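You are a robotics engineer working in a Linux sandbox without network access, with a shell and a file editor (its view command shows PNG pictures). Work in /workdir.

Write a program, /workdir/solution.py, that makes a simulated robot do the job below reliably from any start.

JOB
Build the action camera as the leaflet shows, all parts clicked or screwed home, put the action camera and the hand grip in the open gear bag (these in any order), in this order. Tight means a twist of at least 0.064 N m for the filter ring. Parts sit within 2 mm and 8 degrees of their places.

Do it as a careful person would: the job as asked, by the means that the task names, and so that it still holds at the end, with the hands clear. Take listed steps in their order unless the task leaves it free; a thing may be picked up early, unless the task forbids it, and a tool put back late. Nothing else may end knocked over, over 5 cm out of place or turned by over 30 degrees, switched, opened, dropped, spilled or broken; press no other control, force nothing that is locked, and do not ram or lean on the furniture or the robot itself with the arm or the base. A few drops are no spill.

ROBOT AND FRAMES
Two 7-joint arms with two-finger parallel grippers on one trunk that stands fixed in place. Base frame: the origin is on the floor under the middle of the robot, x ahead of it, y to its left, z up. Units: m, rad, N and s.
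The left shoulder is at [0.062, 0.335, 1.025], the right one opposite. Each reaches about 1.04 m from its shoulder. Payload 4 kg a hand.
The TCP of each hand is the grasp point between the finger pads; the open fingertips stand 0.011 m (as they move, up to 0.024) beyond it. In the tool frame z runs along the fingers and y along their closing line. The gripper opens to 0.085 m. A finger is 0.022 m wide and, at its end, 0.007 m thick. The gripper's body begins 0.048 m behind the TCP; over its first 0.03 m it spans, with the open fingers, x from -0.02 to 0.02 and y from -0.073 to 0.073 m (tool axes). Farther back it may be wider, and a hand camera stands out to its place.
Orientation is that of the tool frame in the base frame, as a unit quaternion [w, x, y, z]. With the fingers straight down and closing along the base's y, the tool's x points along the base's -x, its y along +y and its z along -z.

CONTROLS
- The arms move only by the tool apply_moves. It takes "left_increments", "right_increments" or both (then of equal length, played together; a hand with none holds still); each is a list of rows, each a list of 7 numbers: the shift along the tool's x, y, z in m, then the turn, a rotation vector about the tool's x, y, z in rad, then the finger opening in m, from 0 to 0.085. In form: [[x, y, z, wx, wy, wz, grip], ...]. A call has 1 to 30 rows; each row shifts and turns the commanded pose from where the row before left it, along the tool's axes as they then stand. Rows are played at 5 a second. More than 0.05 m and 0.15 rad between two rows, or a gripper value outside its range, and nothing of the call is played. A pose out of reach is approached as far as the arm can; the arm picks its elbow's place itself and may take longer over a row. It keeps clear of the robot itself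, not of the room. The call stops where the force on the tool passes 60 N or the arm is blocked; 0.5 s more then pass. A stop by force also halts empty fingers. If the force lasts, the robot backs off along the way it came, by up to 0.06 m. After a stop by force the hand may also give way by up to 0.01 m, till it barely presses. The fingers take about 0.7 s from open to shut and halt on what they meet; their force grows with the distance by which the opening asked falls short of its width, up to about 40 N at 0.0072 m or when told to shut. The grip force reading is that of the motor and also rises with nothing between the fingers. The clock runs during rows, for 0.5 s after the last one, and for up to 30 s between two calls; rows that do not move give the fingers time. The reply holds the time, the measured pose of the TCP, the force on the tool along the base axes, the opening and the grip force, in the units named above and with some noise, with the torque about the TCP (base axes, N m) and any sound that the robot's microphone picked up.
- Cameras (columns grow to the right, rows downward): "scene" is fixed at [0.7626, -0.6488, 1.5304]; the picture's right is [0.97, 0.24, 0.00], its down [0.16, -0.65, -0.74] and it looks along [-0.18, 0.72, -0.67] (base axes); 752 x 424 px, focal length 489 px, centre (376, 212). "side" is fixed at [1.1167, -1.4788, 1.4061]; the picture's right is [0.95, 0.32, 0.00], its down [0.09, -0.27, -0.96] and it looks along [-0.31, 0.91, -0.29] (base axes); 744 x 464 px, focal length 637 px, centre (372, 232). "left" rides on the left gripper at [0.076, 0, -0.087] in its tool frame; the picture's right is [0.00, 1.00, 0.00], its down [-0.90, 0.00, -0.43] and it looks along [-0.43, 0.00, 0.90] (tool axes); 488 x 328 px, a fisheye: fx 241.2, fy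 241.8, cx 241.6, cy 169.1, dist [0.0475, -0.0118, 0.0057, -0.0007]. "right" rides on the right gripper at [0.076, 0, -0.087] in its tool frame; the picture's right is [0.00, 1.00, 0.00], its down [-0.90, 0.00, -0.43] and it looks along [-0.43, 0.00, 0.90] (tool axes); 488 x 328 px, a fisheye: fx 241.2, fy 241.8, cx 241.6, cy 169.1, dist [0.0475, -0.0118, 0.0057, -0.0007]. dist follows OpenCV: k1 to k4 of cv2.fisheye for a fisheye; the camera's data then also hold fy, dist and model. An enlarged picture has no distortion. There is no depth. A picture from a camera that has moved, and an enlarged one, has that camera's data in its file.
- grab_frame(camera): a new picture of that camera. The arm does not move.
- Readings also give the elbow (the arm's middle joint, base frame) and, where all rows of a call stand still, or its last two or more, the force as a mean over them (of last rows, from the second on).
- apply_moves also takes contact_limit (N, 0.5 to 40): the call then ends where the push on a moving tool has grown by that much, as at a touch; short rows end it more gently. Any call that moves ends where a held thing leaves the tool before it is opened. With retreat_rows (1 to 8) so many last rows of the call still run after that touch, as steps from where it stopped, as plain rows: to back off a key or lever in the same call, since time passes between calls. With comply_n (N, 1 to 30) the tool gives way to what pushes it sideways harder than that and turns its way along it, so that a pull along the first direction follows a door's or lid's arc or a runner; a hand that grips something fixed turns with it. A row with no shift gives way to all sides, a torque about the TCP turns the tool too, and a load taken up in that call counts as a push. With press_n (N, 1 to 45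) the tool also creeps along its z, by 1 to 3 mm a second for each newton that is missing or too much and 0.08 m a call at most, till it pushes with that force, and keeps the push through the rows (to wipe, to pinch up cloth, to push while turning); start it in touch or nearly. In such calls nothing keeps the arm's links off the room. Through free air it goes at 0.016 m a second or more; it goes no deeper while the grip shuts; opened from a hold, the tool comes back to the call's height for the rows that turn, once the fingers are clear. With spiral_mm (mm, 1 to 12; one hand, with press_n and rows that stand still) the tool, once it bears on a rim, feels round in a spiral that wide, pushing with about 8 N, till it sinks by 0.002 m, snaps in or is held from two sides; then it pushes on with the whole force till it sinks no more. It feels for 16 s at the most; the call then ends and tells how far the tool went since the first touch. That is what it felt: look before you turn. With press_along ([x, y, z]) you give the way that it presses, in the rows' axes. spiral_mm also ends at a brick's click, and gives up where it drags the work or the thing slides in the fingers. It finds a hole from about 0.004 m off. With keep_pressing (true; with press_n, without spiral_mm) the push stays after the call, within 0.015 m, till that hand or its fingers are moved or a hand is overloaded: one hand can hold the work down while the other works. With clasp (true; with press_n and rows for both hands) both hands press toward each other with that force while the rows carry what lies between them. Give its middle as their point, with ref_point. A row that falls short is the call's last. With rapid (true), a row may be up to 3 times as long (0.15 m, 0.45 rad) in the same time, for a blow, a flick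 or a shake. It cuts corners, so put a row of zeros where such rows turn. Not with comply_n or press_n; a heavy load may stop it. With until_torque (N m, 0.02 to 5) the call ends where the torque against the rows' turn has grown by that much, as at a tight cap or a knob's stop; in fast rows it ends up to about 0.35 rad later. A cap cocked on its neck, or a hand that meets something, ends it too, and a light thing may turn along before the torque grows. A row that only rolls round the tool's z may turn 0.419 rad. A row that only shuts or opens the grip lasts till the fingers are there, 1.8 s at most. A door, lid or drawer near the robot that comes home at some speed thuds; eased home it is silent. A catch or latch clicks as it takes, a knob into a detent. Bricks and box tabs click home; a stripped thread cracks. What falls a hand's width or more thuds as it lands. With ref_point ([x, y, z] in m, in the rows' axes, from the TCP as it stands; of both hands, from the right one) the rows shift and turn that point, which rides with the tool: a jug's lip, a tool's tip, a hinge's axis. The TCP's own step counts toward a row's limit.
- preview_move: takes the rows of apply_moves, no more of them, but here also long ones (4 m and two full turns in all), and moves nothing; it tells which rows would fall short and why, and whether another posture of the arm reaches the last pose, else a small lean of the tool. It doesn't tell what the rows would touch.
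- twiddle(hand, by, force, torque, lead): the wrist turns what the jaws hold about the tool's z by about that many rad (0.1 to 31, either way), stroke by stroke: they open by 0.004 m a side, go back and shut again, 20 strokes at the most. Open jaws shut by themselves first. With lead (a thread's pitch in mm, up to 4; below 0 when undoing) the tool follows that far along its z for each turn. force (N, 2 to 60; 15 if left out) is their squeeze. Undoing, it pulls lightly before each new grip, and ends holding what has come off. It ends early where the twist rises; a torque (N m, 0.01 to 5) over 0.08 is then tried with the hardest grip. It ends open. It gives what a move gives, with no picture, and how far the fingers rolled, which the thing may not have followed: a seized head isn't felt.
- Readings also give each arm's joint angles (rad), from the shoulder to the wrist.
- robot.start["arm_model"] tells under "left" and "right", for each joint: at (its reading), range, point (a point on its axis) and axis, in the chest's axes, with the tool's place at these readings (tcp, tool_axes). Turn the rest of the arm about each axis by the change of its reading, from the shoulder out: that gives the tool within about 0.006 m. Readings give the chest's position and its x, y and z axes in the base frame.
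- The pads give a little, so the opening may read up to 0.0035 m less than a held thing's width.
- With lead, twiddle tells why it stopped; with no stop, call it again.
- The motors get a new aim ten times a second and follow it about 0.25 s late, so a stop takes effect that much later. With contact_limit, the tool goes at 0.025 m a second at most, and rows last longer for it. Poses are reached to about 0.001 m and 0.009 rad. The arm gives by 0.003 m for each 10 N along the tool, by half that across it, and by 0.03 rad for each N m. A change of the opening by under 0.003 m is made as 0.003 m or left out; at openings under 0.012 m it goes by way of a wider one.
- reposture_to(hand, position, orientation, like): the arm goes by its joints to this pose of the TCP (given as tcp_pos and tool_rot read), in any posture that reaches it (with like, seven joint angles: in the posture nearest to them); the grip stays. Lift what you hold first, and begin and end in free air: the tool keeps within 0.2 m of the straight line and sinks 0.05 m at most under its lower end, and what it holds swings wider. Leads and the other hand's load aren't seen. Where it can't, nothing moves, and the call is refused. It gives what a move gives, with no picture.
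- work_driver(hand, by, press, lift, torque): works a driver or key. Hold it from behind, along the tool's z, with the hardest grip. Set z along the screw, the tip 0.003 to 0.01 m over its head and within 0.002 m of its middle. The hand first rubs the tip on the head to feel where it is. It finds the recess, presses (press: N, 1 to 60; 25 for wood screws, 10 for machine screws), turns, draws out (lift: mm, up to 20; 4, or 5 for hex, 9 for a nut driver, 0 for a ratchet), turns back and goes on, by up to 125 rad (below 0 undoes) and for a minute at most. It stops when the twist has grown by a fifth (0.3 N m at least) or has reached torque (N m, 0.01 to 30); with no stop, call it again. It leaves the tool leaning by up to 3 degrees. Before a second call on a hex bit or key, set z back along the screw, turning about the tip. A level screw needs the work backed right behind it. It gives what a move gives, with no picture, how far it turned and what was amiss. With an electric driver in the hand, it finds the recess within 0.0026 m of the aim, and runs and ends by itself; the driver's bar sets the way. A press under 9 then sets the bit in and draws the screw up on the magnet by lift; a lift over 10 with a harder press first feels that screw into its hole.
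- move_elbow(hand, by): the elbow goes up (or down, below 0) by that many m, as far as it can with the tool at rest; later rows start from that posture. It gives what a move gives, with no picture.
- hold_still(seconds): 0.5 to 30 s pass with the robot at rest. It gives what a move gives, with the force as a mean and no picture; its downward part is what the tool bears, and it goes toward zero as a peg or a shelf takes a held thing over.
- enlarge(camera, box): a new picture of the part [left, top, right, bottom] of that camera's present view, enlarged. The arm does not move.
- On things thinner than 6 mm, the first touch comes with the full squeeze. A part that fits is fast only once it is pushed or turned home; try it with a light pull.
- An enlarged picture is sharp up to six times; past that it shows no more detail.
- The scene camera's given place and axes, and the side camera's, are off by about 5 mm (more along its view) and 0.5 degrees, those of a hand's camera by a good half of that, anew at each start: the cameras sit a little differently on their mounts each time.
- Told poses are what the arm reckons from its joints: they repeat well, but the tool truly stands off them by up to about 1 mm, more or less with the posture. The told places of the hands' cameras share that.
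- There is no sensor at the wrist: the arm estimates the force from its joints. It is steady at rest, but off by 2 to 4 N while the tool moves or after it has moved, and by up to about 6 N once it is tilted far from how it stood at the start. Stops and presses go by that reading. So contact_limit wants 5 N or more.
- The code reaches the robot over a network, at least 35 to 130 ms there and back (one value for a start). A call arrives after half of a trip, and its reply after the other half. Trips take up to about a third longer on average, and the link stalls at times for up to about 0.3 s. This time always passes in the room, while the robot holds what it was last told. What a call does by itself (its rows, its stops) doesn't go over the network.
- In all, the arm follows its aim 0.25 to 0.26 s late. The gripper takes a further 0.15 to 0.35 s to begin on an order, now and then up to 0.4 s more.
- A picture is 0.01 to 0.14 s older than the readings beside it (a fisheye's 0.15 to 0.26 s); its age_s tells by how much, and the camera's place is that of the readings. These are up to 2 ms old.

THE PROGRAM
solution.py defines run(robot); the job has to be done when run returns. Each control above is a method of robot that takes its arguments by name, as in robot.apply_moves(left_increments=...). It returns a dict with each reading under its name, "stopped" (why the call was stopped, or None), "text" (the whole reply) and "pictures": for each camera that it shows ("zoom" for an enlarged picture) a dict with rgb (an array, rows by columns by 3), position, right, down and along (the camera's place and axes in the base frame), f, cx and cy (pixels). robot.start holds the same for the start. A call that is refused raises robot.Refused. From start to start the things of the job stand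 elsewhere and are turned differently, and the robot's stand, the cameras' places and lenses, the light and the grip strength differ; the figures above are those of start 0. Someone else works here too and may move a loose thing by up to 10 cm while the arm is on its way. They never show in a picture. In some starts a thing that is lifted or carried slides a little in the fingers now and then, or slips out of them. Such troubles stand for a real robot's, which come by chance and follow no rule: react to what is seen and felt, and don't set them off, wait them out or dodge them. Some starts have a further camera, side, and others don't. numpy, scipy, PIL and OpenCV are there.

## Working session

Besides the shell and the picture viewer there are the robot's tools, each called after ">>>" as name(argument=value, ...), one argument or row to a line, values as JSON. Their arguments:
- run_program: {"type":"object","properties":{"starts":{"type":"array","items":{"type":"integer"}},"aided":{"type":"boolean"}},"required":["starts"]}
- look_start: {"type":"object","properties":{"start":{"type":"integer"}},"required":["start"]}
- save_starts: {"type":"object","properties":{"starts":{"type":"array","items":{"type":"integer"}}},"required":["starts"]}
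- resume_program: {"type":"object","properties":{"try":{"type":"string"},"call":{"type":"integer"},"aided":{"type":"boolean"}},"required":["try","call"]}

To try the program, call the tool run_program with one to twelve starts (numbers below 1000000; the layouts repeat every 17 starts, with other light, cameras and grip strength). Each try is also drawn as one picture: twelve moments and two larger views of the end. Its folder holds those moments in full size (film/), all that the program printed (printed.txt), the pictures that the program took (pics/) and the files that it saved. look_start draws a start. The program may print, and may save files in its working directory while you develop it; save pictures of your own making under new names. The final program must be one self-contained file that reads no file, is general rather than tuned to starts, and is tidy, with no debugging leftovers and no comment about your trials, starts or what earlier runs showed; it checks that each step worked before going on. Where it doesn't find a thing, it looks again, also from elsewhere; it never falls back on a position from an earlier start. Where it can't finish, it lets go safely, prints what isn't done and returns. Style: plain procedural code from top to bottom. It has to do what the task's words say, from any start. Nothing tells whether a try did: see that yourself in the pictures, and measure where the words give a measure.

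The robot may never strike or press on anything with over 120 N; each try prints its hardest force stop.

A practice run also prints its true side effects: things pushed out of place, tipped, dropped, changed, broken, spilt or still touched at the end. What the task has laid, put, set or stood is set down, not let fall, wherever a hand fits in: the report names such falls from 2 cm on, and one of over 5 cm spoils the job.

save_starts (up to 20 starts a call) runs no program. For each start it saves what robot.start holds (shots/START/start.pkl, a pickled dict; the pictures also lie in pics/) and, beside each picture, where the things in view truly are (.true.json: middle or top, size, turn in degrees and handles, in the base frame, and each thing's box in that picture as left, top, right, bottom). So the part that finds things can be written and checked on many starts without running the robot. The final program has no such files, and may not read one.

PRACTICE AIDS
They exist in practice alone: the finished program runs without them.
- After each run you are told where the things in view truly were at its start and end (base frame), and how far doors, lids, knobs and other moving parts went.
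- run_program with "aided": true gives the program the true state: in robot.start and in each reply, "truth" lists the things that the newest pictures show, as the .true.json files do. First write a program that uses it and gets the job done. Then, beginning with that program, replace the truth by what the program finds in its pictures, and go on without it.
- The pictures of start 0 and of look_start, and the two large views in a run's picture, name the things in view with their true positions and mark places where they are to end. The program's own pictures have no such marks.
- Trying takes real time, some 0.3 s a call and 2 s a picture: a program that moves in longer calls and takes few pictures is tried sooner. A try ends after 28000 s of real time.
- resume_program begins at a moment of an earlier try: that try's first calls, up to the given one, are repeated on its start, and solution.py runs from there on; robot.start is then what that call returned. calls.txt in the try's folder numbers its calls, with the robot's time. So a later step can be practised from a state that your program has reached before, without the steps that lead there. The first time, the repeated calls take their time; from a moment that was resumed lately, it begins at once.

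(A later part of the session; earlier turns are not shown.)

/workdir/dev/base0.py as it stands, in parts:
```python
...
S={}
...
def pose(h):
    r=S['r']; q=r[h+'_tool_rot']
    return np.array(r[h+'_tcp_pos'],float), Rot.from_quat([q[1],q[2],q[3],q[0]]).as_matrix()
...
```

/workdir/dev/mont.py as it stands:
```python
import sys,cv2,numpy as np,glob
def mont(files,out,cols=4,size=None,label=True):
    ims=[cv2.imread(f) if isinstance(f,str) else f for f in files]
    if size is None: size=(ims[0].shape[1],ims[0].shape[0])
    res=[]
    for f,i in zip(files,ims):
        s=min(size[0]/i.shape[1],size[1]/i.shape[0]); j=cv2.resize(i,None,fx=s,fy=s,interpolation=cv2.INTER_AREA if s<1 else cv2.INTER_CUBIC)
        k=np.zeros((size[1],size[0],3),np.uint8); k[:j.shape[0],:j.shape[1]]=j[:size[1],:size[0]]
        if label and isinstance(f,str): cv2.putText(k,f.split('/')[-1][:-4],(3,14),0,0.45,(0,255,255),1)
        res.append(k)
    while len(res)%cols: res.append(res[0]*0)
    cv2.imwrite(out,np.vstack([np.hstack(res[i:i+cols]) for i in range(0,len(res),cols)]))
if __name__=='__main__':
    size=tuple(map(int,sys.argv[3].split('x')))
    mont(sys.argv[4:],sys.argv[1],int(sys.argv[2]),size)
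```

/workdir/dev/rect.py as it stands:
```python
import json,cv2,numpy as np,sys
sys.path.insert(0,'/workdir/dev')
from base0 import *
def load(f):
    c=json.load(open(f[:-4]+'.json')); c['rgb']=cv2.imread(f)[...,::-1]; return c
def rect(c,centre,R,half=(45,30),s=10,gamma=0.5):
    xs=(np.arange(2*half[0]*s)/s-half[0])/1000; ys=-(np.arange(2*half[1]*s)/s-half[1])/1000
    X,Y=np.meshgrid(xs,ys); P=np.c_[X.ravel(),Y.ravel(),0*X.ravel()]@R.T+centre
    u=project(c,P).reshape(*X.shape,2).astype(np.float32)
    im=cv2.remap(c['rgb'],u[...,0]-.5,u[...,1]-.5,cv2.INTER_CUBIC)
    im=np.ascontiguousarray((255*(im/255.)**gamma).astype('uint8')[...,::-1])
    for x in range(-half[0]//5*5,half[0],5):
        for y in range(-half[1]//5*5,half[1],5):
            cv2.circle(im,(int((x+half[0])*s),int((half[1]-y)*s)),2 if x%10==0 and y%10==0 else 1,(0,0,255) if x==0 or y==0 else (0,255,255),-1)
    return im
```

View /tmp/a.png

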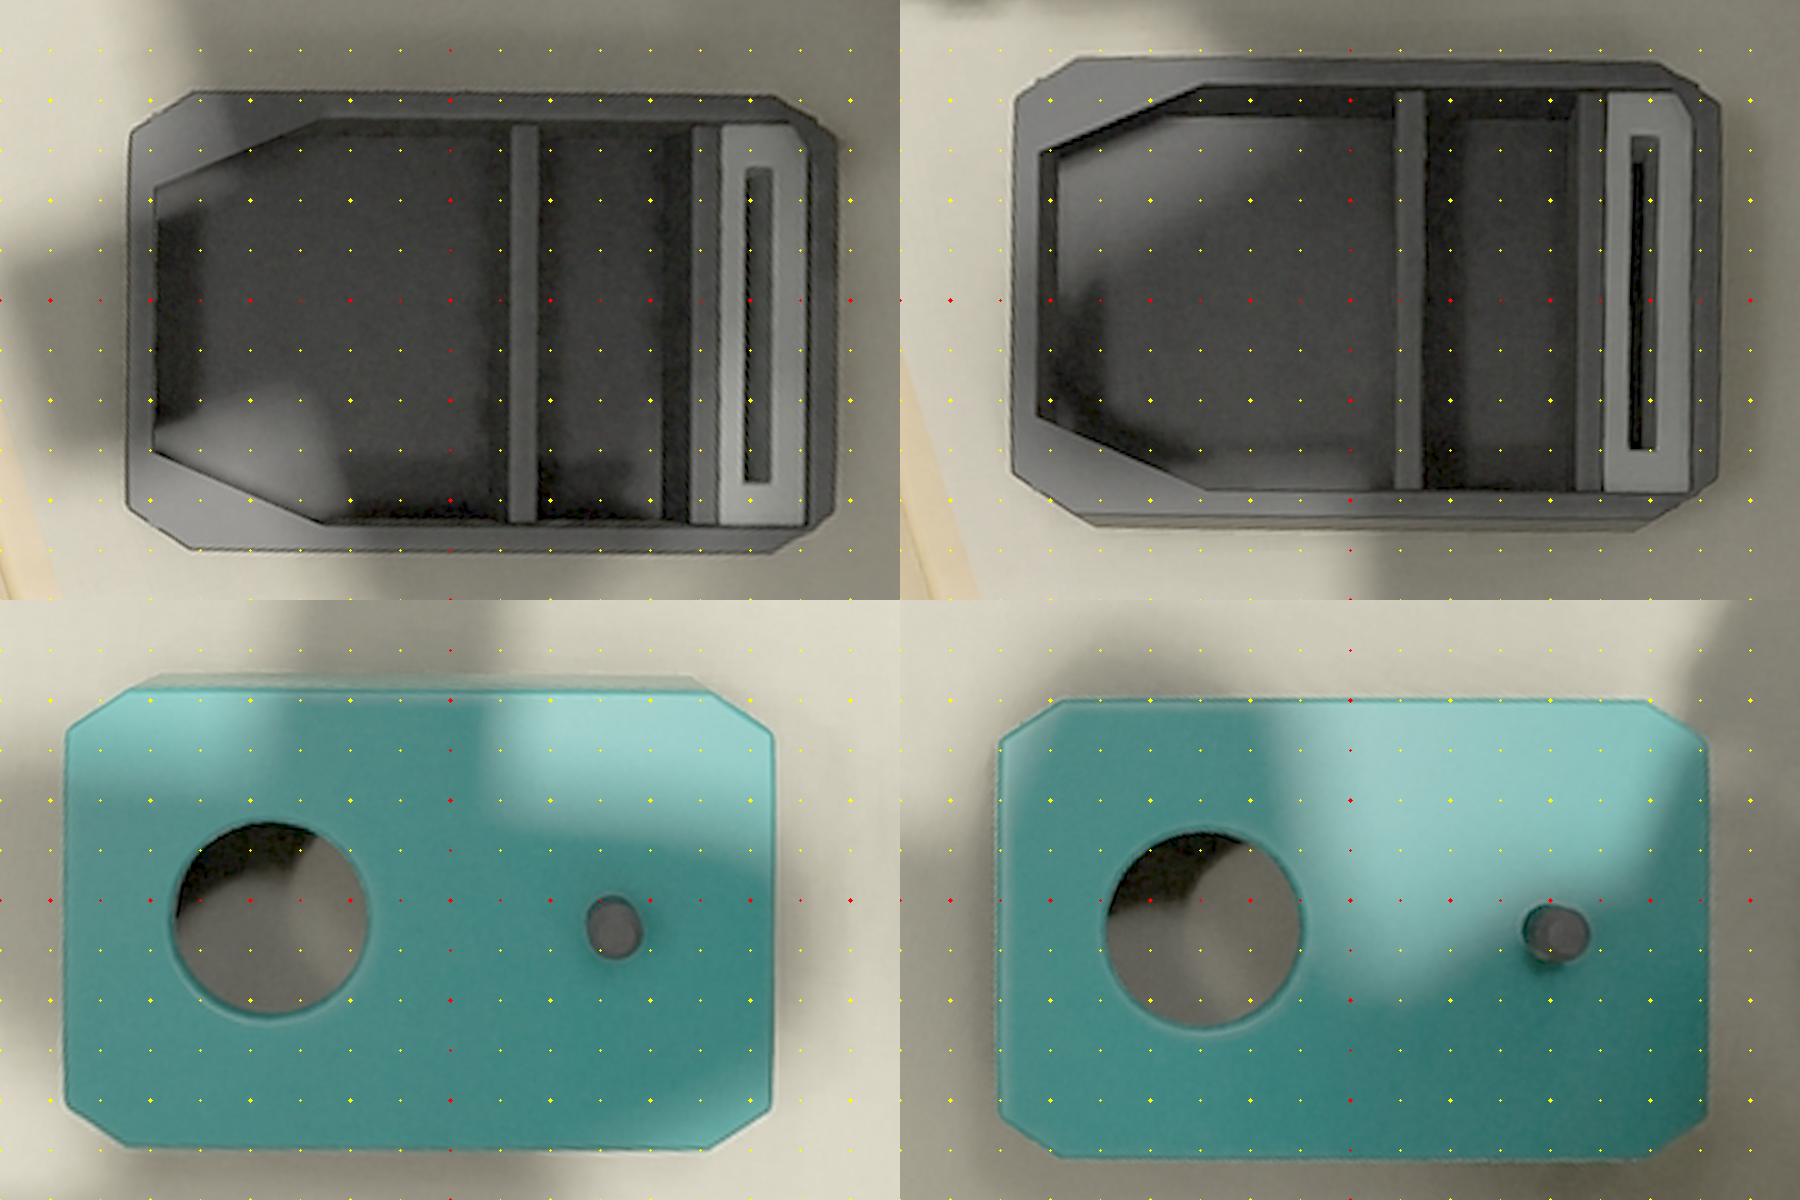

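```bash
cd /workdir; python3 - <<'E'
import sys,pickle; sys.path.insert(0,'/workdir/dev')
from rect import *
np.set_printoptions(precision=4,suppress=True,linewidth=200)
for s in range(17):
    d=pickle.load(open(f'shots/{s}/start.pkl','rb')); S['r']=d
    o=[]
    for h in('left','right'):
        p,R=pose(h); c=d['pictures'][h]
        o+= [R.T@(c['position']-p)*1000, R.T@c['along'], R.T@c['right']]
    print(s,*[np.round(x,1) if abs(x).max()>2 else np.round(x,3) for x in o],c['f'],c['fy'],c['cx'],c['cy'],c['dist'][0])
ims=[]
for s in (0,2,5,7,11,12):
    d=pickle.load(open(f'shots/{s}/start.pkl','rb'))
    ims.append(d['pictures']['right']['rgb'][...,::-1].copy())
from mont import mont
mont(ims,'/tmp/a.png',3)
E
```

```text
0 [ 77.1  -1.  -86.8] [-0.43  -0.     0.903] [-0.001  1.    -0.   ] [ 77.2  -1.4 -85.7] [-0.431  0.     0.902] [-0.  1. -0.] 241.2 241.8 241.6 169.1 0.0475
1 [ 77.1   0.4 -86.9] [-0.431 -0.001  0.902] [-0.     1.     0.001] [ 77.4   0.2 -85.8] [-0.431 -0.001  0.902] [-0.     1.     0.001] 241.2 241.8 241.6 169.1 0.0475
2 [ 76.7  -0.7 -86.8] [-0.431  0.     0.903] [-0.002  1.    -0.001] [ 77.   -1.5 -85.5] [-0.431 -0.     0.902] [-0.002  1.    -0.001] 241.2 241.8 241.6 169.1 0.0475
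3 [ 75.2  -0.3 -86.9] [-0.429  0.001  0.903] [ 0.001  1.    -0.001] [ 74.4  -0.2 -85.7] [-0.429  0.001  0.903] [ 0.002  1.    -0.   ] 241.2 241.8 241.6 169.1 0.0475
4 [ 75.5   0.3 -87. ] [-0.43   0.     0.903] [0.001 1.    0.   ] [ 75.1   1.3 -85.6] [-0.429 -0.002  0.903] [-0.001  1.     0.002] 241.2 241.8 241.6 169.1 0.0475
5 [ 76.3  -0.9 -86.6] [-0.43   0.002  0.903] [ 0.001  1.    -0.001] [ 76.1  -1.4 -85.5] [-0.43   0.001  0.903] [ 0.     1.    -0.001] 241.2 241.8 241.6 169.1 0.0475
6 [ 75.5  -0.9 -86.7] [-0.431  0.     0.902] [ 0.  1. -0.] [ 75.2  -1.  -85.8] [-0.431 -0.     0.902] [0.001 1.    0.001] 241.2 241.8 241.6 169.1 0.0475
7 [ 75.6  -0.4 -86.6] [-0.431  0.001  0.902] [ 0.002  1.    -0.   ] [ 75.2  -0.7 -85.7] [-0.43   0.001  0.903] [ 0.001  1.    -0.001] 241.2 241.8 241.6 169.1 0.0475
8 [ 75.6  -0.5 -86.5] [-0.43  -0.     0.903] [0.001 1.    0.001] [ 74.3  -1.  -84.1] [-0.43  -0.     0.903] [0.001 1.    0.001] 241.2 241.8 241.6 169.1 0.0475
9 [ 77.2   1.1 -86.7] [-0.429 -0.     0.903] [-0.001  1.    -0.   ] [ 77.8   0.9 -85.4] [-0.43  -0.     0.903] [0. 1. 0.] 241.2 241.8 241.6 169.1 0.0475
10 [ 75.9   0.9 -86.5] [-0.43   0.     0.903] [-0.001  1.    -0.   ] [ 75.9   1.3 -85.8] [-0.429 -0.     0.903] [0.001 1.    0.001] 241.2 241.8 241.6 169.1 0.0475
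11 [ 75.7   0.4 -86.7] [-0.43  -0.001  0.903] [-0.     1.     0.001] [ 75.8   1.2 -85.8] [-0.431 -0.     0.902] [0. 1. 0.] 241.2 241.8 241.6 169.1 0.0475
12 [ 75.9  -0.6 -86.9] [-0.43  -0.001  0.903] [0.    1.    0.001] [ 75.5  -1.1 -86.2] [-0.431 -0.     0.903] [0.001 1.    0.001] 241.2 241.8 241.6 169.1 0.0475
13 [ 77.1  -0.3 -86.8] [-0.43  -0.001  0.903] [0.    1.    0.002] [ 77.1  -1.  -85.9] [-0.43  -0.002  0.903] [0.001 1.    0.003] 241.2 241.8 241.6 169.1 0.0475
14 [ 77.1   0.3 -86.6] [-0.43   0.002  0.903] [ 0.001  1.    -0.002] [ 77.6   0.1 -85.8] [-0.43   0.     0.903] [-0.  1. -0.] 241.2 241.8 241.6 169.1 0.0475
15 [ 76.5   0.9 -87. ] [-0.432  0.     0.902] [ 0.  1. -0.] [ 76.5   0.9 -86.1] [-0.432  0.002  0.902] [ 0.001  1.    -0.001] 241.2 241.8 241.6 169.1 0.0475
16 [ 77.2   0.8 -86.8] [-0.431 -0.002  0.902] [-0.001  1.     0.002] [ 77.5   0.  -85.6] [-0.431 -0.002  0.903] [0.    1.    0.002] 241.2 241.8 241.6 169.1 0.0475
```

View /tmp/a.png

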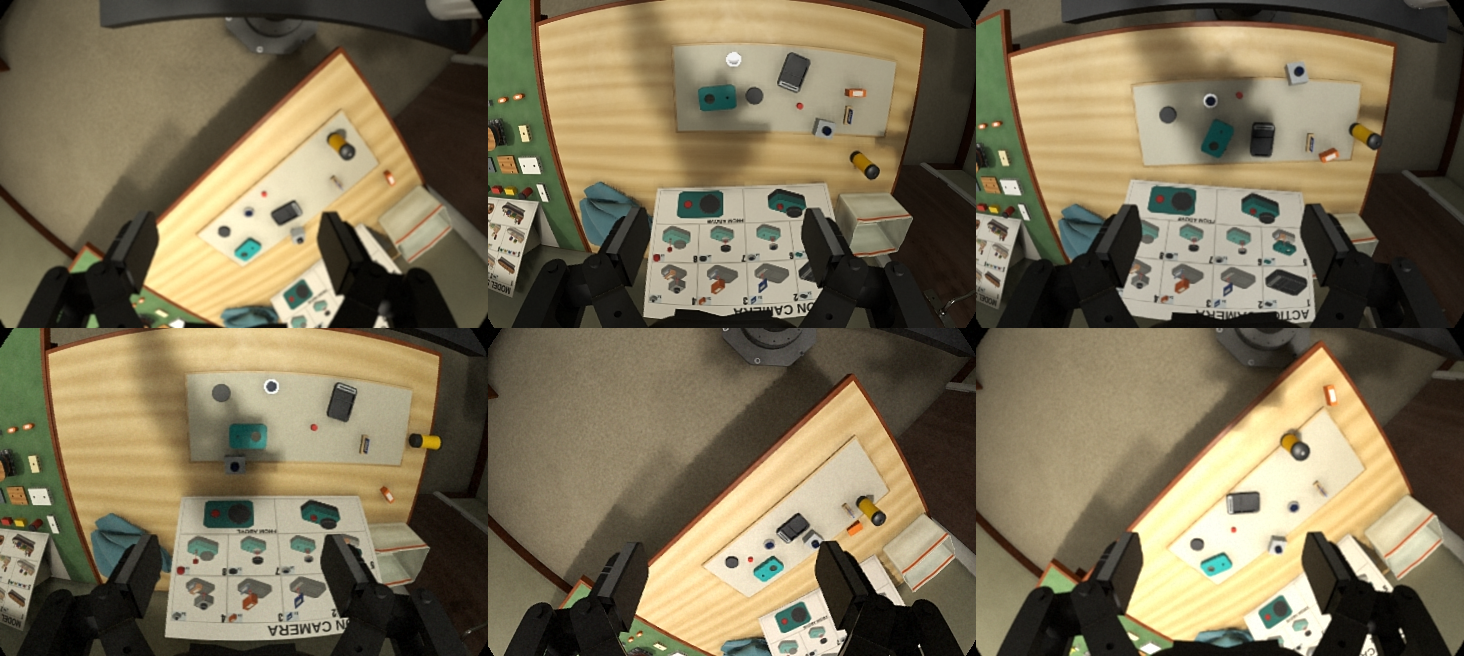

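```bash
cd /workdir; cat > dev/base1.py <<'E'
import numpy as np, cv2, time, pickle
from scipy.spatial.transform import Rotation as Rot
np.set_printoptions(precision=4,suppress=True,linewidth=200)
S={}; CMD={}; G={}
def note(r):
    if 'left_tcp_pos' in r: S['r']=r
    return r
def pose(h):
    r=S['r']; q=r[h+'_tool_rot']
    return np.array(r[h+'_tcp_pos'],float), Rot.from_quat([q[1],q[2],q[3],q[0]]).as_matrix()
def Rz(a): return Rot.from_rotvec([0,0,a]).as_matrix()
def Ry(a): return Rot.from_rotvec([0,a,0]).as_matrix()
def Rx(a): return Rot.from_rotvec([a,0,0]).as_matrix()
def down(yaw): return Rz(yaw)@np.diag([-1.,1,-1])
def yaw_of(R): return np.arctan2(-R[0,1],R[1,1])
def tip(w): return np.sqrt(0.05715**2-(w/2-0.0055)**2)-0.033
def init(robot):
    note(robot.start)
    for h in('left','right'): CMD[h]=pose(h); G[h]=min(0.085,S['r'][h+'_gripper_width'])
def rows_to(p0,R0,p1,R1,grip,step=0.04,turn=0.13):
    w=Rot.from_matrix(R0.T@R1).as_rotvec()
    n=int(max(1,np.ceil(np.linalg.norm(p1-p0)/step),np.ceil(np.linalg.norm(w)/turn)))
    out=[];R=R0
    for i in range(n):
        out.append([*(R.T@(p1-p0)/n),*(w/n),grip]); R=R@Rot.from_rotvec(w/n).as_matrix()
    return [[float(v) for v in r] for r in out]
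def extra(r):
    return [l for l in r['text'].split('\n') if not l.startswith(('left','right_','chest','time','right joints'))]
def rep(h,tag):
    r=S['r']; p,R=pose(h)
    print(f"{tag}: p={np.round(p*1000,1)} yaw={np.degrees(yaw_of(R)):.1f} F={r[h+'_ft_force']} T={r[h+'_ft_torque']} w={r[h+'_gripper_width']} t={r['time']}",[e[:150] for e in extra(r)])
def move(robot,h,p,R=None,grip=None,step=0.04,turn=0.13,**k):
    p=np.array(p,float)
    if R is None: R=CMD[h][1]
    if grip is not None: G[h]=grip
    rows=rows_to(*CMD[h],p,R,G[h],step,turn)
    for i in range(0,len(rows),30):
        r=note(robot.apply_moves(**{h+'_increments':rows[i:i+30]},**k))
        if r['stopped']: break
    q,Q=pose(h); CMD[h]=(p,R)
    if r['stopped'] or np.linalg.norm(q-p)>0.002:
        CMD[h]=(q,Q)
        if not k: print('move off',np.round((q-p)*1000,1),r['stopped'],r[h+'_joint angles'])
    return r
def go(robot,h,p,yaw,grip=None,**k):
    "yaw unwrapped in (-5,0.6)"
    y0=yaw_of(CMD[h][1]); y0=(y0-1.1)%(2*np.pi)-2*np.pi+1.1
    p0=CMD[h][0]; n=int(abs(yaw-y0)/2.5)+1
    for i in range(1,n+1): r=move(robot,h,p0+(np.array(p)-p0)*i/n,down(y0+(yaw-y0)*i/n),grip,**k)
    return r
def grip(robot,h,w,n=1):
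    G[h]=w
    return note(robot.apply_moves(**{h+'_increments':[[0,0,0,0,0,0,w]]*n}))
def still(robot,h,n,**k):
    return note(robot.apply_moves(**{h+'_increments':[[0,0,0,0,0,0,G[h]]]*n},**k))
def project(c,P):
    d=np.atleast_2d(P)-np.array(c['position']); x=d@np.array(c['right']);y=d@np.array(c['down']);z=d@np.array(c['along'])
    if c.get('model')=='fisheye':
        r=np.hypot(x,y)+1e-12; t=np.arctan2(r,z); k=c['dist']; td=t*(1+k[0]*t**2+k[1]*t**4+k[2]*t**6+k[3]*t**8)
        return np.c_[c['cx']+c['f']*td*x/r,c['cy']+c['fy']*td*y/r]
    return np.c_[c['cx']+c['f']*x/z,c['cy']+c['f']*y/z]
def zoom(robot,h,P,s):
    g=robot.grab_frame(camera=h); cam=g['pictures'][h]
    u=project(cam,P)[0]
    if h in CMD:
        p,R=pose(h); print('   cam in tool',np.round(R.T@(cam['position']-p)*1000,1))
    return robot.enlarge(camera=h,box=[int(u[0]-s),int(u[1]-s),int(u[0]+s),int(u[1]+s)])
E
cat > dev/t4.py <<'E'
def wrap(y,per,hi=0.4): return (y-hi)%per-per+hi
def truth(robot):
    r=robot.grab_frame(camera='scene')
    return {t['name']:t for t in r['truth']}
def show(T,*names):
    for n in names:
        if n in T: print('   TRUE',n,{k:v for k,v in T[n].items() if k not in('name','box','size')})
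def run(robot):
    init(robot)
    T={t['name']:t for t in robot.start['truth']}
    h='right'
    move(robot,'left',[0.3,0.45,1.1])
    B=np.array(T['action camera']['centre']); B[2]=0.749; by=np.radians(T['action camera']['yaw'])
    for name,w,dy,gz,bx,bz,per in [('memory card',0.002,np.pi/2,0.014,0.029,0.014,np.pi),('camera battery',0.041,0,0.014,0.0138,0.014,np.pi),('lens module',0.041,0,0.014,-0.0155,0.014,np.pi),('front cover',0.048,0,0.005,0,0.0385,2*np.pi)]:
        c=np.array(T[name]['centre']); yaw=wrap(np.radians(T[name]['yaw'])+dy,per)
        p=np.array([c[0],c[1],T[name]['foot_top_z'][0]+gz+tip(w)])
        go(robot,h,[p[0],p[1],0.87],yaw,w+0.02)
        move(robot,h,p+[0,0,0.025])
        move(robot,h,p,step=0.01)
        grip(robot,h,0.0)
        rep(h,'gripped '+name)
        move(robot,h,p+[0,0,0.06])
        q=B+Rz(by)@[bx,0,bz+gz+tip(w)]
        go(robot,h,[q[0],q[1],p[2]+0.06],wrap(by+dy,per))
        move(robot,h,q+[0,0,0.004],step=0.01)
        rep(h,'hover')
        zoom(robot,h,pose(h)[0]+[0,0,-0.03],80)
        print('   base of part at',(pose(h)[0][2]-gz-tip(w)-0.749)*1000)
        move(robot,h,q-[0,0,0.03],step=0.002,contact_limit=6)
        rep(h,'touch'); print('   base of part at',(pose(h)[0][2]-gz-tip(w)-0.749)*1000)
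        still(robot,h,2,press_n=10,spiral_mm=3)
        rep(h,'spiral'); print('   base of part at',(pose(h)[0][2]-gz-tip(w)-0.749)*1000)
        for f in (15,25,35):
            r=still(robot,h,8,press_n=f)
            rep(h,'press %d'%f); print('   base of part at',(pose(h)[0][2]-gz-tip(w)-0.749)*1000)
        zoom(robot,h,pose(h)[0]+[0,0,-0.03],80)
        note(robot.apply_moves(**{h+'_increments':[[0,0,-0.004,0,0,0,G[h]]]*3}))
        rep(h,'relax')
        grip(robot,h,w+0.008)
        rep(h,'open')
        CMD[h]=pose(h)
        move(robot,h,pose(h)[0]+[0,0,0.06])
        CMD[h]=pose(h)
        zoom(robot,h,q-[0,0,0.03],60)
        T2=truth(robot); show(T2,'action camera',name); T.update(T2)
        B[:2]=T['action camera']['centre'][:2]; by=np.radians(T['action camera']['yaw'])
E
cat dev/base1.py dev/t4.py > solution.py
```

```text
(no output)
```

>>> run_program(
  starts=[4],
  aided=true,
)

```text
start 4: the program ran to its end; ended at 178 s after 91 calls; force stops 0; side effects: none; picture: runs/006_start4/film.png
truly, at the start (base frame, m): action camera middle [0.541, -0.101, 0.756], turned 25.0 degrees; memory card middle [0.541, 0.018, 0.761], turned -45.0 degrees; camera battery middle [0.605, 0.081, 0.752], turned 81.0 degrees; lens module middle [0.63, -0.029, 0.767], turned 55.0 degrees; front cover middle [0.714, -0.17, 0.76], turned -45.0 degrees; filter ring middle [0.626, -0.202, 0.754], turned -45.0 degrees; lens cap middle [0.699, -0.262, 0.754], turned -9.0 degrees; shutter cap middle [0.624, -0.091, 0.753], turned 178.0 degrees; open gear bag middle [0.654, 0.28, 0.794]; hand grip middle [0.393, -0.088, 0.789], turned -30.0 degrees; small work board middle [0.601, -0.106, 0.749], turned -45.0 degrees
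truly, at the end (base frame, m): action camera middle [0.555, -0.092, 0.756], turned 22.0 degrees; memory card middle [0.582, -0.081, 0.765], turned 22.0 degrees; camera battery middle [0.568, -0.086, 0.765], turned 23.0 degrees; lens module middle [0.54, -0.098, 0.771], turned 23.0 degrees; front cover middle [0.555, -0.092, 0.774], turned 23.0 degrees; filter ring middle [0.627, -0.201, 0.754], turned -45.0 degrees; lens cap middle [0.7, -0.262, 0.754], turned -9.0 degrees; shutter cap middle [0.624, -0.09, 0.753], turned 178.0 degrees; open gear bag middle [0.654, 0.28, 0.794]; hand grip middle [0.393, -0.088, 0.789], turned -30.0 degrees; small work board middle [0.602, -0.106, 0.749], turned -45.0 degrees; camera leaflet middle [0.882, 0.041, 0.873], turned -42.0 degrees; cabin door lever middle [0.608, 0.624, 1.021], turned to -0.0 degrees (shut 0.0, open 40.0); cabin door middle [0.404, 0.828, 0.999], turned to 0.0 degrees (shut 0.0, open 100.0)
truly, parts that move: cabin door lever turns from 0 (shut) to 40 (open) degrees: -0 at the start, -0 to -0 on the way, -0 at the end; cabin door turns from 0 (shut) to 100 (open) degrees: 0 at the start, 0 to 0 on the way, 0 at the end
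4 789.1] yaw=-155.5 F=[-8.9, -6.3, 34.7] T=[-0.26, 0.19, 0.03] w=0.0407 t=122.6 ['heard: snap']
   base of part at 3.9536265924947633
   cam in tool [ 77.6  -0.3 -85.5]
relax: p=[534.2 -97.2 789. ] yaw=-155.5 F=[-1.6, -2.4, 13.1] T=[-0.22, -0.17, 0.05] w=0.0407 t=123.8 []
open: p=[534.1 -97.2 789. ] yaw=-155.5 F=[-1.0, -0.6, 4.0] T=[-0.09, -0.19, 0.09] w=0.0498 t=125.4 []
move off [-0.8  0.3 -4.3] None [0.321, 0.731, -0.234, 1.494, 0.201, 0.939, -0.188]
   cam in tool [ 77.5  -0.9 -85.4]
   TRUE action camera {'centre': [0.549, -0.092, 0.756], 'yaw': 23.0, 'tilt': 0, 'foot_top_z': [0.749, 0.763]}
   TRUE lens module {'centre': [0.534, -0.098, 0.771], 'yaw': 25.0, 'tilt': 0, 'foot_top_z': [0.753, 0.789]}
gripped front cover: p=[ 715.  -168.5  775.1] yaw=-44.8 F=[-0.3, -2.0, 3.2] T=[0.17, -0.03, 0.05] w=0.0479 t=134.0 []
hover: p=[548.1 -91.9 816.6] yaw=23.5 F=[0.3, 0.7, 2.7] T=[-0.23, 0.27, 0.09] w=0.0479 t=145.9 []
   cam in tool [ 75.    0.9 -85.8]
   base of part at 41.52715561393128
touch: p=[548.2 -91.9 790.4] yaw=23.5 F=[0.4, -0.7, 3.4] T=[-0.03, 0.08, 0.11] w=0.0479 t=150.0 ["stopped in row 17 (right hand): the force on the tool changed by as much as was asked; the commanded pose now lies on the row's line, as far along as "]
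   base of part at 15.327155613931275
spiral: p=[550.8 -90.6 790.2] yaw=22.8 F=[-2.4, 4.1, 8.6] T=[-0.26, 0.05, 0.01] w=0.0479 t=167.1 ['the right tool went since the first touch: [0.0023, 0.0009, 0.0]']
   base of part at 15.127155613931297
press 15: p=[551.9 -91.3 790. ] yaw=23.4 F=[-3.1, 2.9, 14.3] T=[-0.34, 0.07, -0.04] w=0.0479 t=169.3 []
   base of part at 14.927155613931319
press 25: p=[552.6 -91.3 788.8] yaw=23.4 F=[-5.1, 1.7, 25.4] T=[-0.4, 0.23, -0.04] w=0.0479 t=171.4 ['heard: snap']
   base of part at 13.727155613931231
press 35: p=[554.1 -91.5 788.6] yaw=23.4 F=[-6.2, 1.4, 34.8] T=[-0.41, 0.33, -0.03] w=0.0479 t=173.6 []
   base of part at 13.527155613931253
   cam in tool [ 74.8   0.9 -85.6]
relax: p=[554.3 -91.7 788.8] yaw=23.4 F=[1.4, 3.6, 14.4] T=[-0.33, 0.25, 0.01] w=0.0479 t=174.8 []
open: p=[554.1 -92.  788.8] yaw=23.4 F=[0.2, 1.7, 2.1] T=[-0.28, 0.25, -0.01] w=0.0559 t=176.4 []
move off [-2.5 -2.2 -7.3] None [0.744, 0.798, 0.538, 1.44, -0.443, 1.03, -2.841]
   cam in tool [ 74.8   1.  -85.5]
   TRUE action camera {'centre': [0.555, -0.092, 0.756], 'yaw': 22.0, 'tilt': 0, 'foot_top_z': [0.749, 0.763]}
   TRUE front cover {'centre': [0.555, -0.092, 0.774], 'yaw': 23.0, 'tilt': 0, 'foot_top_z': [0.763, 0.785]}
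```

```bash
cd /workdir; d=$(ls -d runs/* | tail -1); cut -c1-400 $d/printed.txt;  python3 dev/mont.py /tmp/a.png 6 300x300 $d/pics/*zoom.png
```

```text
gripped memory card: p=[540.7  17.9 786.2] yaw=-135.1 F=[1.3, -0.4, 1.5] T=[0.1, 0.28, 0.0] w=0.0019 t=11.9 []
hover: p=[566.7 -88.8 804.1] yaw=-65.0 F=[0.1, 0.0, 2.8] T=[0.02, 0.02, -0.1] w=0.0019 t=16.9 []
   cam in tool [ 76.9   1.3 -85.9]
   base of part at 17.12744081577522
touch: p=[567.1 -88.8 790.3] yaw=-65.1 F=[-0.2, -1.0, 3.5] T=[-0.01, 0.08, -0.02] w=0.0019 t=19.7 ["stopped in row 11 (right hand): the force on the tool changed by as much as was asked; the commanded pose now lies on the row's line, as far along as "]
   base of part at 3.3274408157751845
spiral: p=[567.8 -84.2 790.3] yaw=-66.2 F=[-2.3, -2.3, 10.4] T=[0.07, 0.04, -0.12] w=0.0019 t=36.9 ['the right tool went since the first touch: [0.0003, 0.004, 0.0]']
   base of part at 3.3274408157751845
press 15: p=[568.6 -83.9 790.2] yaw=-65.3 F=[-2.7, -2.5, 14.4] T=[0.06, 0.03, 0.09] w=0.0019 t=39.0 []
   base of part at 3.2274408157751955
press 25: p=[569.4 -83.4 790. ] yaw=-65.3 F=[-4.0, -3.4, 25.0] T=[0.03, 0.1, 0.09] w=0.0019 t=41.2 []
   base of part at 3.0274408157752175
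press 35: p=[570.6 -82.6 789.9] yaw=-65.3 F=[-5.3, -4.7, 34.2] T=[0.03, 0.13, 0.1] w=0.0019 t=43.3 []
   base of part at 2.9274408157752285
   cam in tool [ 77.    1.4 -85.7]
relax: p=[570.5 -82.5 790. ] yaw=-65.3 F=[0.7, -1.4, 14.8] T=[0.15, 0.15, 0.18] w=0.0019 t=44.5 []
open: p=[570.3 -82.6 790.1] yaw=-65.3 F=[0.1, -1.2, 3.8] T=[0.15, 0.18, 0.18] w=0.0099 t=46.1 []
move off [-1.1 -0.7 -7.1] None [0.136, 0.887, -0.616, 1.321, 0.527, 1.096, 1.185]
   cam in tool [ 76.8   1.  -86. ]
   TRUE action camera {'centre': [0.544, -0.095, 0.756], 'yaw': 25.0, 'tilt': 0, 'foot_top_z': [0.749, 0.763]}
   TRUE memory card {'centre': [0.571, -0.082, 0.765], 'yaw': 25.0, 'tilt': 0, 'foot_top_z': [0.753, 0.777]}
gripped camera battery: p=[604.3  80.9 776.2] yaw=-98.8 F=[0.5, -1.3, 2.6] T=[0.17, 0.1, 0.16] w=0.0403 t=52.9 []
hover: p=[555.8 -89.5 802.5] yaw=-154.8 F=[0.0, 0.7, 1.8] T=[-0.17, 0.23, 0.0] w=0.0403 t=57.5 []
   cam in tool [ 77.9  -0.8 -85.6]
   base of part at 17.35362659249473
touch: p=[556.8 -89.  789.1] yaw=-154.8 F=[-0.8, 0.1, 3.4] T=[-0.05, -0.05, -0.09] w=0.0403 t=60.2 ["stopped in row 10 (right hand): the force on the tool changed by as much as was asked; the commanded pose now lies on the row's line, as far along as "]
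   base of part at 3.9536265924947633
spiral: p=[559.8 -89.3 789. ] yaw=-155.8 F=[1.0, 5.6, 8.3] T=[-0.25, 0.15, 0.01] w=0.0403 t=77.4 ['the right tool went since the first touch: [0.0031, -0.0005, -0.0001]']
   base of part at 3.8536265924947743
press 15: p=[560.  -89.9 789. ] yaw=-154.7 F=[-1.6, 3.3, 15.4] T=[-0.34, 0.31, -0.03] w=0.0403 t=79.5 []
   base of part at 3.8536265924947743
press 25: p=[561.  -90.2 788.6] yaw=-154.7 F=[-2.7, 2.3, 24.6] T=[-0.3, 0.36, -0.02] w=0.0403 t=81.7 []
   base of part at 3.4536265924947074
press 35: p=[562.3 -90.  788. ] yaw=-154.7 F=[-4.8, 0.3, 34.3] T=[-0.31, 0.37, 0.0] w=0.0403 t=83.8 []
   base of part at 2.8536265924947735
   cam in tool [ 77.8  -0.6 -85.8]
relax: p=[562.2 -90.4 788.1] yaw=-154.7 F=[1.6, 3.9, 14.0] T=[-0.06, 0.01, -0.07] w=0.0403 t=85.0 []
open: p=[562.  -90.6 788.4] yaw=-154.7 F=[0.3, 1.7, 1.5] T=[-0.19, 0.11, -0.06] w=0.049 t=86.4 []
move off [-2.2 -2.6 -9.3] None [0.297, 0.791, -0.253, 1.395, 0.208, 0.981, -0.152]
   cam in tool [ 77.6  -0.9 -85.5]
   TRUE action camera {'centre': [0.549, -0.096, 0.756], 'yaw': 25.0, 'tilt': 0, 'foot_top_z': [0.749, 0.763]}
   TRUE camera battery {'centre': [0.562, -0.091, 0.765], 'yaw': 25.0, 'tilt': 0, 'foot_top_z': [0.753, 0.777]}
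gripped lens module: p=[630.1 -28.8 785.4] yaw=-125.1 F=[0.8, -1.3, 3.3] T=[0.16, 0.19, -0.1] w=0.0407 t=92.8 []
hover: p=[ 535.4 -102.4  803.2] yaw=-155.0 F=[-0.1, -0.9, 4.5] T=[-0.09, 0.08, 0.09] w=0.0407 t=97.0 []
   cam in tool [ 77.6  -0.5 -85.4]
   base of part at 18.053626592494766
touch: p=[ 535.5 -102.2  795.9] yaw=-155.0 F=[0.2, -1.8, 4.0] T=[0.14, 0.19, 0.09] w=0.0407 t=99.0 ["stopped in row 7 (right hand): the force on the tool changed by as much as was asked; the commanded pose now lies on the row's line, as far along as t"]
   base of part at 10.753626592494792
spiral: p=[532.8 -99.  793.8] yaw=-155.9 F=[-2.4, -4.8, 12.3] T=[-0.13, 0.19, 0.01] w=0.0407 t=116.2 ['the right tool went since the first touch: [-0.0026, 0.0033, -0.0021]']
   base of part at 8.653626592494689
press 15: p=[533.5 -98.  794. ] yaw=-155.6 F=[-2.0, -4.5, 13.6] T=[-0.1, 0.0, -0.06] w=0.0407 t=118.3 []
   base of part at 8.853626592494779
press 25: p=[533.8 -97.7 793.8] yaw=-155.5 F=[-5.7, -5.7, 24.7] T=[-0.08, 0.13, -0.02] w=0.0407 t=120.5 []
   base of part at 8.653626592494689
press 35: p=[534.1 -97.4 789.1] yaw=-155.5 F=[-8.9, -6.3, 34.7] T=[-0.26, 0.19, 0.03] w=0.0407 t=122.6 ['heard: snap']
   base of part at 3.9536265924947633
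   cam in tool [ 77.6  -0.3 -85.5]
relax: p=[534.2 -97.2 789. ] yaw=-155.5 F=[-1.6, -2.4, 13.1] T=[-0.22, -0.17, 0.05] w=0.0407 t=123.8 []
open: p=[534.1 -97.2 789. ] yaw=-155.5 F=[-1.0, -0.6, 4.0] T=[-0.09, -0.19, 0.09] w=0.0498 t=125.4 []
move off [-0.8  0.3 -4.3] None [0.321, 0.731, -0.234, 1.494, 0.201, 0.939, -0.188]
   cam in tool [ 77.5  -0.9 -85.4]
   TRUE action camera {'centre': [0.549, -0.092, 0.756], 'yaw': 23.0, 'tilt': 0, 'foot_top_z': [0.749, 0.763]}
   TRUE lens module {'centre': [0.534, -0.098, 0.771], 'yaw': 25.0, 'tilt': 0, 'foot_top_z': [0.753, 0.789]}
gripped front cover: p=[ 715.  -168.5  775.1] yaw=-44.8 F=[-0.3, -2.0, 3.2] T=[0.17, -0.03, 0.05] w=0.0479 t=134.0 []
hover: p=[548.1 -91.9 816.6] yaw=23.5 F=[0.3, 0.7, 2.7] T=[-0.23, 0.27, 0.09] w=0.0479 t=145.9 []
   cam in tool [ 75.    0.9 -85.8]
   base of part at 41.52715561393128
touch: p=[548.2 -91.9 790.4] yaw=23.5 F=[0.4, -0.7, 3.4] T=[-0.03, 0.08, 0.11] w=0.0479 t=150.0 ["stopped in row 17 (right hand): the force on the tool changed by as much as was asked; the commanded pose now lies on the row's line, as far along as "]
   base of part at 15.327155613931275
spiral: p=[550.8 -90.6 790.2] yaw=22.8 F=[-2.4, 4.1, 8.6] T=[-0.26, 0.05, 0.01] w=0.0479 t=167.1 ['the right tool went since the first touch: [0.0023, 0.0009, 0.0]']
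   base of part at 15.127155613931297
press 15: p=[551.9 -91.3 790. ] yaw=23.4 F=[-3.1, 2.9, 14.3] T=[-0.34, 0.07, -0.04] w=0.0479 t=169.3 []
   base of part at 14.927155613931319
press 25: p=[552.6 -91.3 788.8] yaw=23.4 F=[-5.1, 1.7, 25.4] T=[-0.4, 0.23, -0.04] w=0.0479 t=171.4 ['heard: snap']
   base of part at 13.727155613931231
press 35: p=[554.1 -91.5 788.6] yaw=23.4 F=[-6.2, 1.4, 34.8] T=[-0.41, 0.33, -0.03] w=0.0479 t=173.6 []
   base of part at 13.527155613931253
   cam in tool [ 74.8   0.9 -85.6]
relax: p=[554.3 -91.7 788.8] yaw=23.4 F=[1.4, 3.6, 14.4] T=[-0.33, 0.25, 0.01] w=0.0479 t=174.8 []
open: p=[554.1 -92.  788.8] yaw=23.4 F=[0.2, 1.7, 2.1] T=[-0.28, 0.25, -0.01] w=0.0559 t=176.4 []
move off [-2.5 -2.2 -7.3] None [0.744, 0.798, 0.538, 1.44, -0.443, 1.03, -2.841]
   cam in tool [ 74.8   1.  -85.5]
   TRUE action camera {'centre': [0.555, -0.092, 0.756], 'yaw': 22.0, 'tilt': 0, 'foot_top_z': [0.749, 0.763]}
   TRUE front cover {'centre': [0.555, -0.092, 0.774], 'yaw': 23.0, 'tilt': 0, 'foot_top_z': [0.763, 0.785]}
```

View /tmp/a.png

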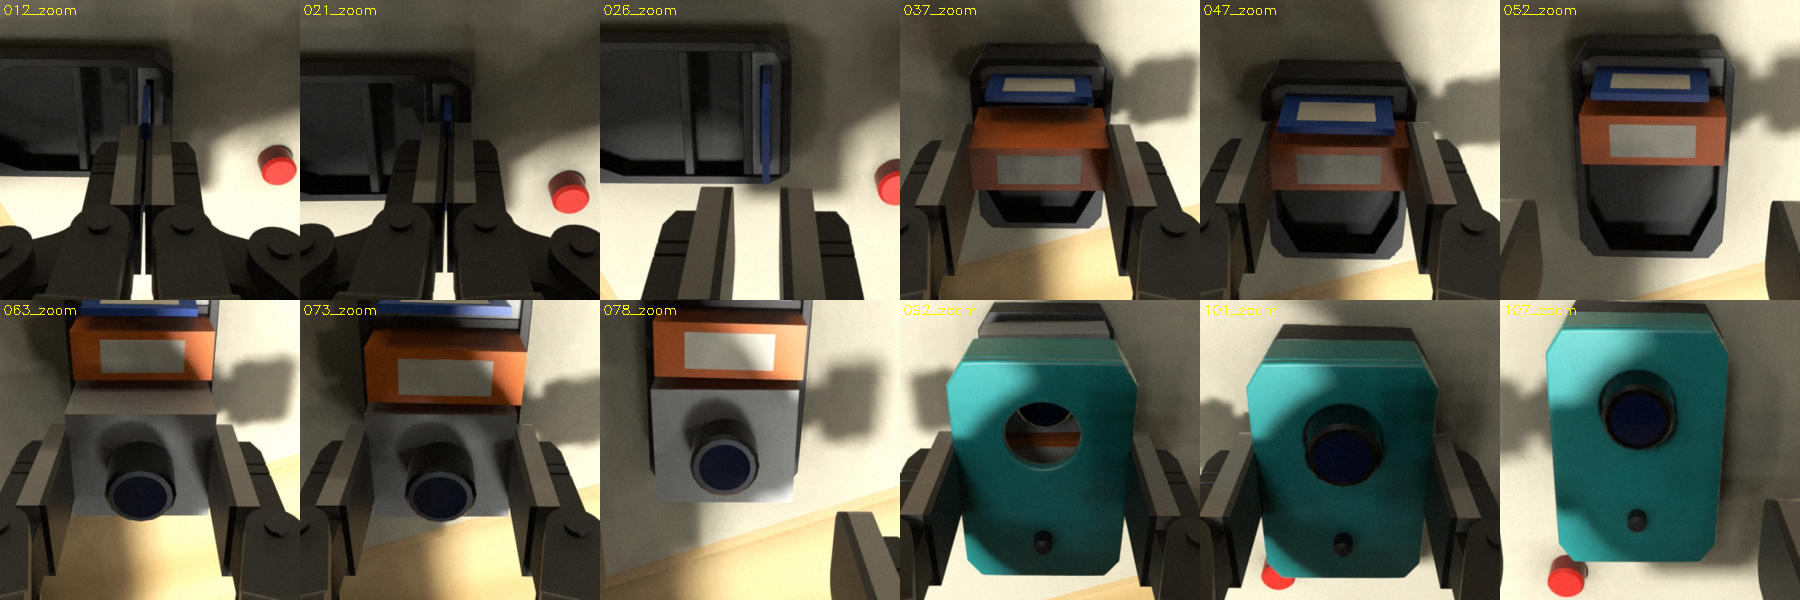

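```bash
cd /workdir; cat > dev/t5.py <<'E'
def wrap(y,per,hi=0.4): return (y-hi)%per-per+hi
def truth(robot):
    r=robot.grab_frame(camera='scene')
    return {t['name']:t for t in r['truth']}
def show(T,*names):
    for n in names:
        if n in T: print('   TRUE',n,{k:v for k,v in T[n].items() if k not in('name','box','size')})
def run(robot):
    robot.start=robot.hold_still(seconds=0.5); init(robot)
    h='right'
    go(robot,h,[0.45,-0.2,0.95],-1.5)
    T=truth(robot)
    B=np.array(T['action camera']['centre']); B[2]=0.749; by=np.radians(T['front cover']['yaw'])
    name='filter ring'; w=0.029; gz=0.002
    c=np.array(T[name]['centre']); yaw=-0.8
    p=np.array([c[0],c[1],T[name]['foot_top_z'][0]+gz+tip(w)])
    go(robot,h,[p[0],p[1],0.87],yaw,w+0.02)
    move(robot,h,p+[0,0,0.025]); move(robot,h,p,step=0.01); grip(robot,h,0.0); rep(h,'gripped '+name)
    move(robot,h,p+[0,0,0.06])
    q=B+Rz(by)@[-0.0155,0,0.040+gz+tip(w)]
    go(robot,h,[q[0],q[1],p[2]+0.06],0.2)
    move(robot,h,q+[0,0,0.004],step=0.01)
    zoom(robot,h,pose(h)[0]+[0,0,-0.03],60)
    move(robot,h,q-[0,0,0.03],step=0.002,contact_limit=6)
    rep(h,'touch'); print('   base of part at',(pose(h)[0][2]-gz-tip(w)-0.749)*1000)
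    zoom(robot,h,pose(h)[0]+[0,0,-0.03],60)
    for i in range(9):
        r=note(robot.apply_moves(right_increments=[[0,0,0,0,0,0.1,0]]*5,press_n=8))
        rep(h,'roll'); print('   base of part at',(pose(h)[0][2]-gz-tip(w)-0.749)*1000)
    show(truth(robot),'action camera',name)
    for i in range(3):
        r=note(robot.twiddle(hand=h,by=6.0,force=20,torque=0.1,lead=1.0)); rep(h,'twiddle'); print(r['text'].split('chest axes')[-1])
        show(truth(robot),'action camera',name)
    CMD[h]=pose(h); G[h]=0.05
    grip(robot,h,0.05)
    move(robot,h,pose(h)[0]+[0,0,0.06])
    zoom(robot,h,q-[0,0,0.03],60)
    show(truth(robot),'action camera',name)
E
cat dev/base1.py dev/t5.py > solution.py; tail -2 runs/006_start4/calls.txt
```

```text
90 177.6 s enlarge
91 177.6 s grab_frame
```

>>> resume_program(
  try="runs/006_start4",
  call=91,
  aided=true,
)

```text
start 4: the program ran to its end; ended at 208 s after 36 calls; force stops 0; side effects: none; picture: runs/007_start4/film.png
truly, at the start (base frame, m): action camera middle [0.541, -0.101, 0.756], turned 25.0 degrees; memory card middle [0.541, 0.018, 0.761], turned -45.0 degrees; camera battery middle [0.605, 0.081, 0.752], turned 81.0 degrees; lens module middle [0.63, -0.029, 0.767], turned 55.0 degrees; front cover middle [0.714, -0.17, 0.76], turned -45.0 degrees; filter ring middle [0.626, -0.202, 0.754], turned -45.0 degrees; lens cap middle [0.699, -0.262, 0.754], turned -9.0 degrees; shutter cap middle [0.624, -0.091, 0.753], turned 178.0 degrees; open gear bag middle [0.654, 0.28, 0.794]; hand grip middle [0.393, -0.088, 0.789], turned -30.0 degrees; small work board middle [0.601, -0.106, 0.749], turned -45.0 degrees
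truly, at the end (base frame, m): action camera middle [0.555, -0.092, 0.756], turned 22.0 degrees; memory card middle [0.582, -0.081, 0.765], turned 22.0 degrees; camera battery middle [0.568, -0.086, 0.765], turned 23.0 degrees; lens module middle [0.54, -0.097, 0.771], turned 23.0 degrees; front cover middle [0.555, -0.092, 0.774], turned 23.0 degrees; filter ring middle [0.627, -0.201, 0.754], turned -45.0 degrees; lens cap middle [0.7, -0.262, 0.754], turned -9.0 degrees; shutter cap middle [0.624, -0.09, 0.753], turned 178.0 degrees; open gear bag middle [0.654, 0.28, 0.794]; hand grip middle [0.393, -0.088, 0.789], turned -30.0 degrees; small work board middle [0.602, -0.106, 0.749], turned -45.0 degrees; cabin door lever middle [0.608, 0.624, 1.021], turned to -0.0 degrees (shut 0.0, open 40.0); camera leaflet middle [0.882, 0.041, 0.873], turned -42.0 degrees; cabin door middle [0.404, 0.828, 0.999], turned to 0.0 degrees (shut 0.0, open 100.0)
truly, parts that move: cabin door lever turns from 0 (shut) to 40 (open) degrees: -0 at the start, -0 to -0 on the way, -0 at the end; cabin door turns from 0 (shut) to 100 (open) degrees: 0 at the start, 0 to 0 on the way, 0 at the end
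y 0.0 m and 0.105 rad)']
   base of part at 38.263110468417906
roll: p=[540.7 -97.  812.7] yaw=-21.6 F=[0.4, 0.3, 5.5] T=[0.12, 0.31, 0.02] w=0.0 t=199.2 ['right hand out of reach, approached as far as the arm can: row 1 (row 1: joint 7 at its end (1 is at the shoulder); short by 0.0 m and 0.105 rad)']
   base of part at 38.263110468417906
   TRUE action camera {'centre': [0.555, -0.092, 0.756], 'yaw': 22.0, 'tilt': 0, 'foot_top_z': [0.749, 0.763]}
   TRUE filter ring {'centre': [0.627, -0.201, 0.754], 'yaw': -45.0, 'tilt': 0, 'foot_top_z': [0.749, 0.759]}
twiddle: p=[540.8 -97.  812.8] yaw=-21.6 F=[0.9, -0.1, 1.8] T=[0.11, 0.29, 0.02] w=0.0 t=201.3 ['fingers rolled: 0.0', 'strokes: 0', 'stopped: the jaws are shut, and hold nothing']
: [[1.0, 0.0, 0.0], [0.0, 1.0, 0.0], [0.0, 0.0, 1.0]]
fingers rolled: 0.0
strokes: 0
stopped: the jaws are shut, and hold nothing
   TRUE action camera {'centre': [0.555, -0.092, 0.756], 'yaw': 22.0, 'tilt': 0, 'foot_top_z': [0.749, 0.763]}
   TRUE filter ring {'centre': [0.627, -0.201, 0.754], 'yaw': -45.0, 'tilt': 0, 'foot_top_z': [0.749, 0.759]}
twiddle: p=[540.8 -97.  812.8] yaw=-21.6 F=[-0.5, 0.2, 1.8] T=[0.05, -0.02, -0.01] w=0.0 t=203.4 ['fingers rolled: 0.0', 'strokes: 0', 'stopped: the jaws are shut, and hold nothing']
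: [[1.0, 0.0, 0.0], [0.0, 1.0, 0.0], [0.0, 0.0, 1.0]]
fingers rolled: 0.0
strokes: 0
stopped: the jaws are shut, and hold nothing
   TRUE action camera {'centre': [0.555, -0.092, 0.756], 'yaw': 22.0, 'tilt': 0, 'foot_top_z': [0.749, 0.763]}
   TRUE filter ring {'centre': [0.627, -0.201, 0.754], 'yaw': -45.0, 'tilt': 0, 'foot_top_z': [0.749, 0.759]}
twiddle: p=[540.8 -97.  812.8] yaw=-21.6 F=[-0.4, 0.3, 1.8] T=[0.04, 0.0, -0.01] w=0.0 t=205.5 ['fingers rolled: 0.0', 'strokes: 0', 'stopped: the jaws are shut, and hold nothing']
: [[1.0, 0.0, 0.0], [0.0, 1.0, 0.0], [0.0, 0.0, 1.0]]
fingers rolled: 0.0
strokes: 0
stopped: the jaws are shut, and hold nothing
   TRUE action camera {'centre': [0.555, -0.092, 0.756], 'yaw': 22.0, 'tilt': 0, 'foot_top_z': [0.749, 0.763]}
   TRUE filter ring {'centre': [0.627, -0.201, 0.754], 'yaw': -45.0, 'tilt': 0, 'foot_top_z': [0.749, 0.759]}
move off [-1.7  1.2 -1.5] None [1.049, 1.506, 2.028, 1.473, -1.545, 2.032, -3.061]
   cam in tool [ 75.9   1.3 -85.8]
   TRUE action camera {'centre': [0.555, -0.092, 0.756], 'yaw': 22.0, 'tilt': 0, 'foot_top_z': [0.749, 0.763]}
   TRUE filter ring {'centre': [0.627, -0.201, 0.754], 'yaw': -45.0, 'tilt': 0, 'foot_top_z': [0.749, 0.759]}
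```

```bash
cd /workdir; cat >> dev/base1.py <<'E'
SH={'left':np.array([0.062,0.335,1.025]),'right':np.array([0.062,-0.335,1.025])}
def wr(a): return (a+np.pi)%(2*np.pi)-np.pi
def az(h,p): return np.arctan2(p[1]-SH[h][1],p[0]-SH[h][0])
def go(robot,h,p,yaw,grip=None,**k):
    p=np.array(p,float); p0,R0=CMD[h]; y0=yaw_of(R0)
    q7=S['r'][h+'_joint angles'][6]*(1 if h=='right' else -1)
    u0=q7+wr(y0-az(h,p0)-np.pi-q7); u1=wr(yaw-az(h,p)-np.pi)
    dy=u1-u0+az(h,p)-az(h,p0); n=int(abs(dy)/2.5)+1
    for i in range(1,n+1): r=move(robot,h,p0+(p-p0)*i/n,down(y0+dy*i/n),grip,**k)
    return r
def yaw_u(h,p,u): return u+az(h,p)+np.pi
E
sed -i 's/go(robot,h,\[0.45,-0.2,0.95\],-1.5)/go(robot,h,[0.45,-0.2,0.95],-2.5)/; s/yaw=-0.8$/yaw=-2.4/; s/p\[2\]+0.06\],0.2)/p[2]+0.06],yaw_u(h,q,2.2))/' dev/t5.py; cat dev/base1.py dev/t5.py > solution.py
```

```text
(no output)
```

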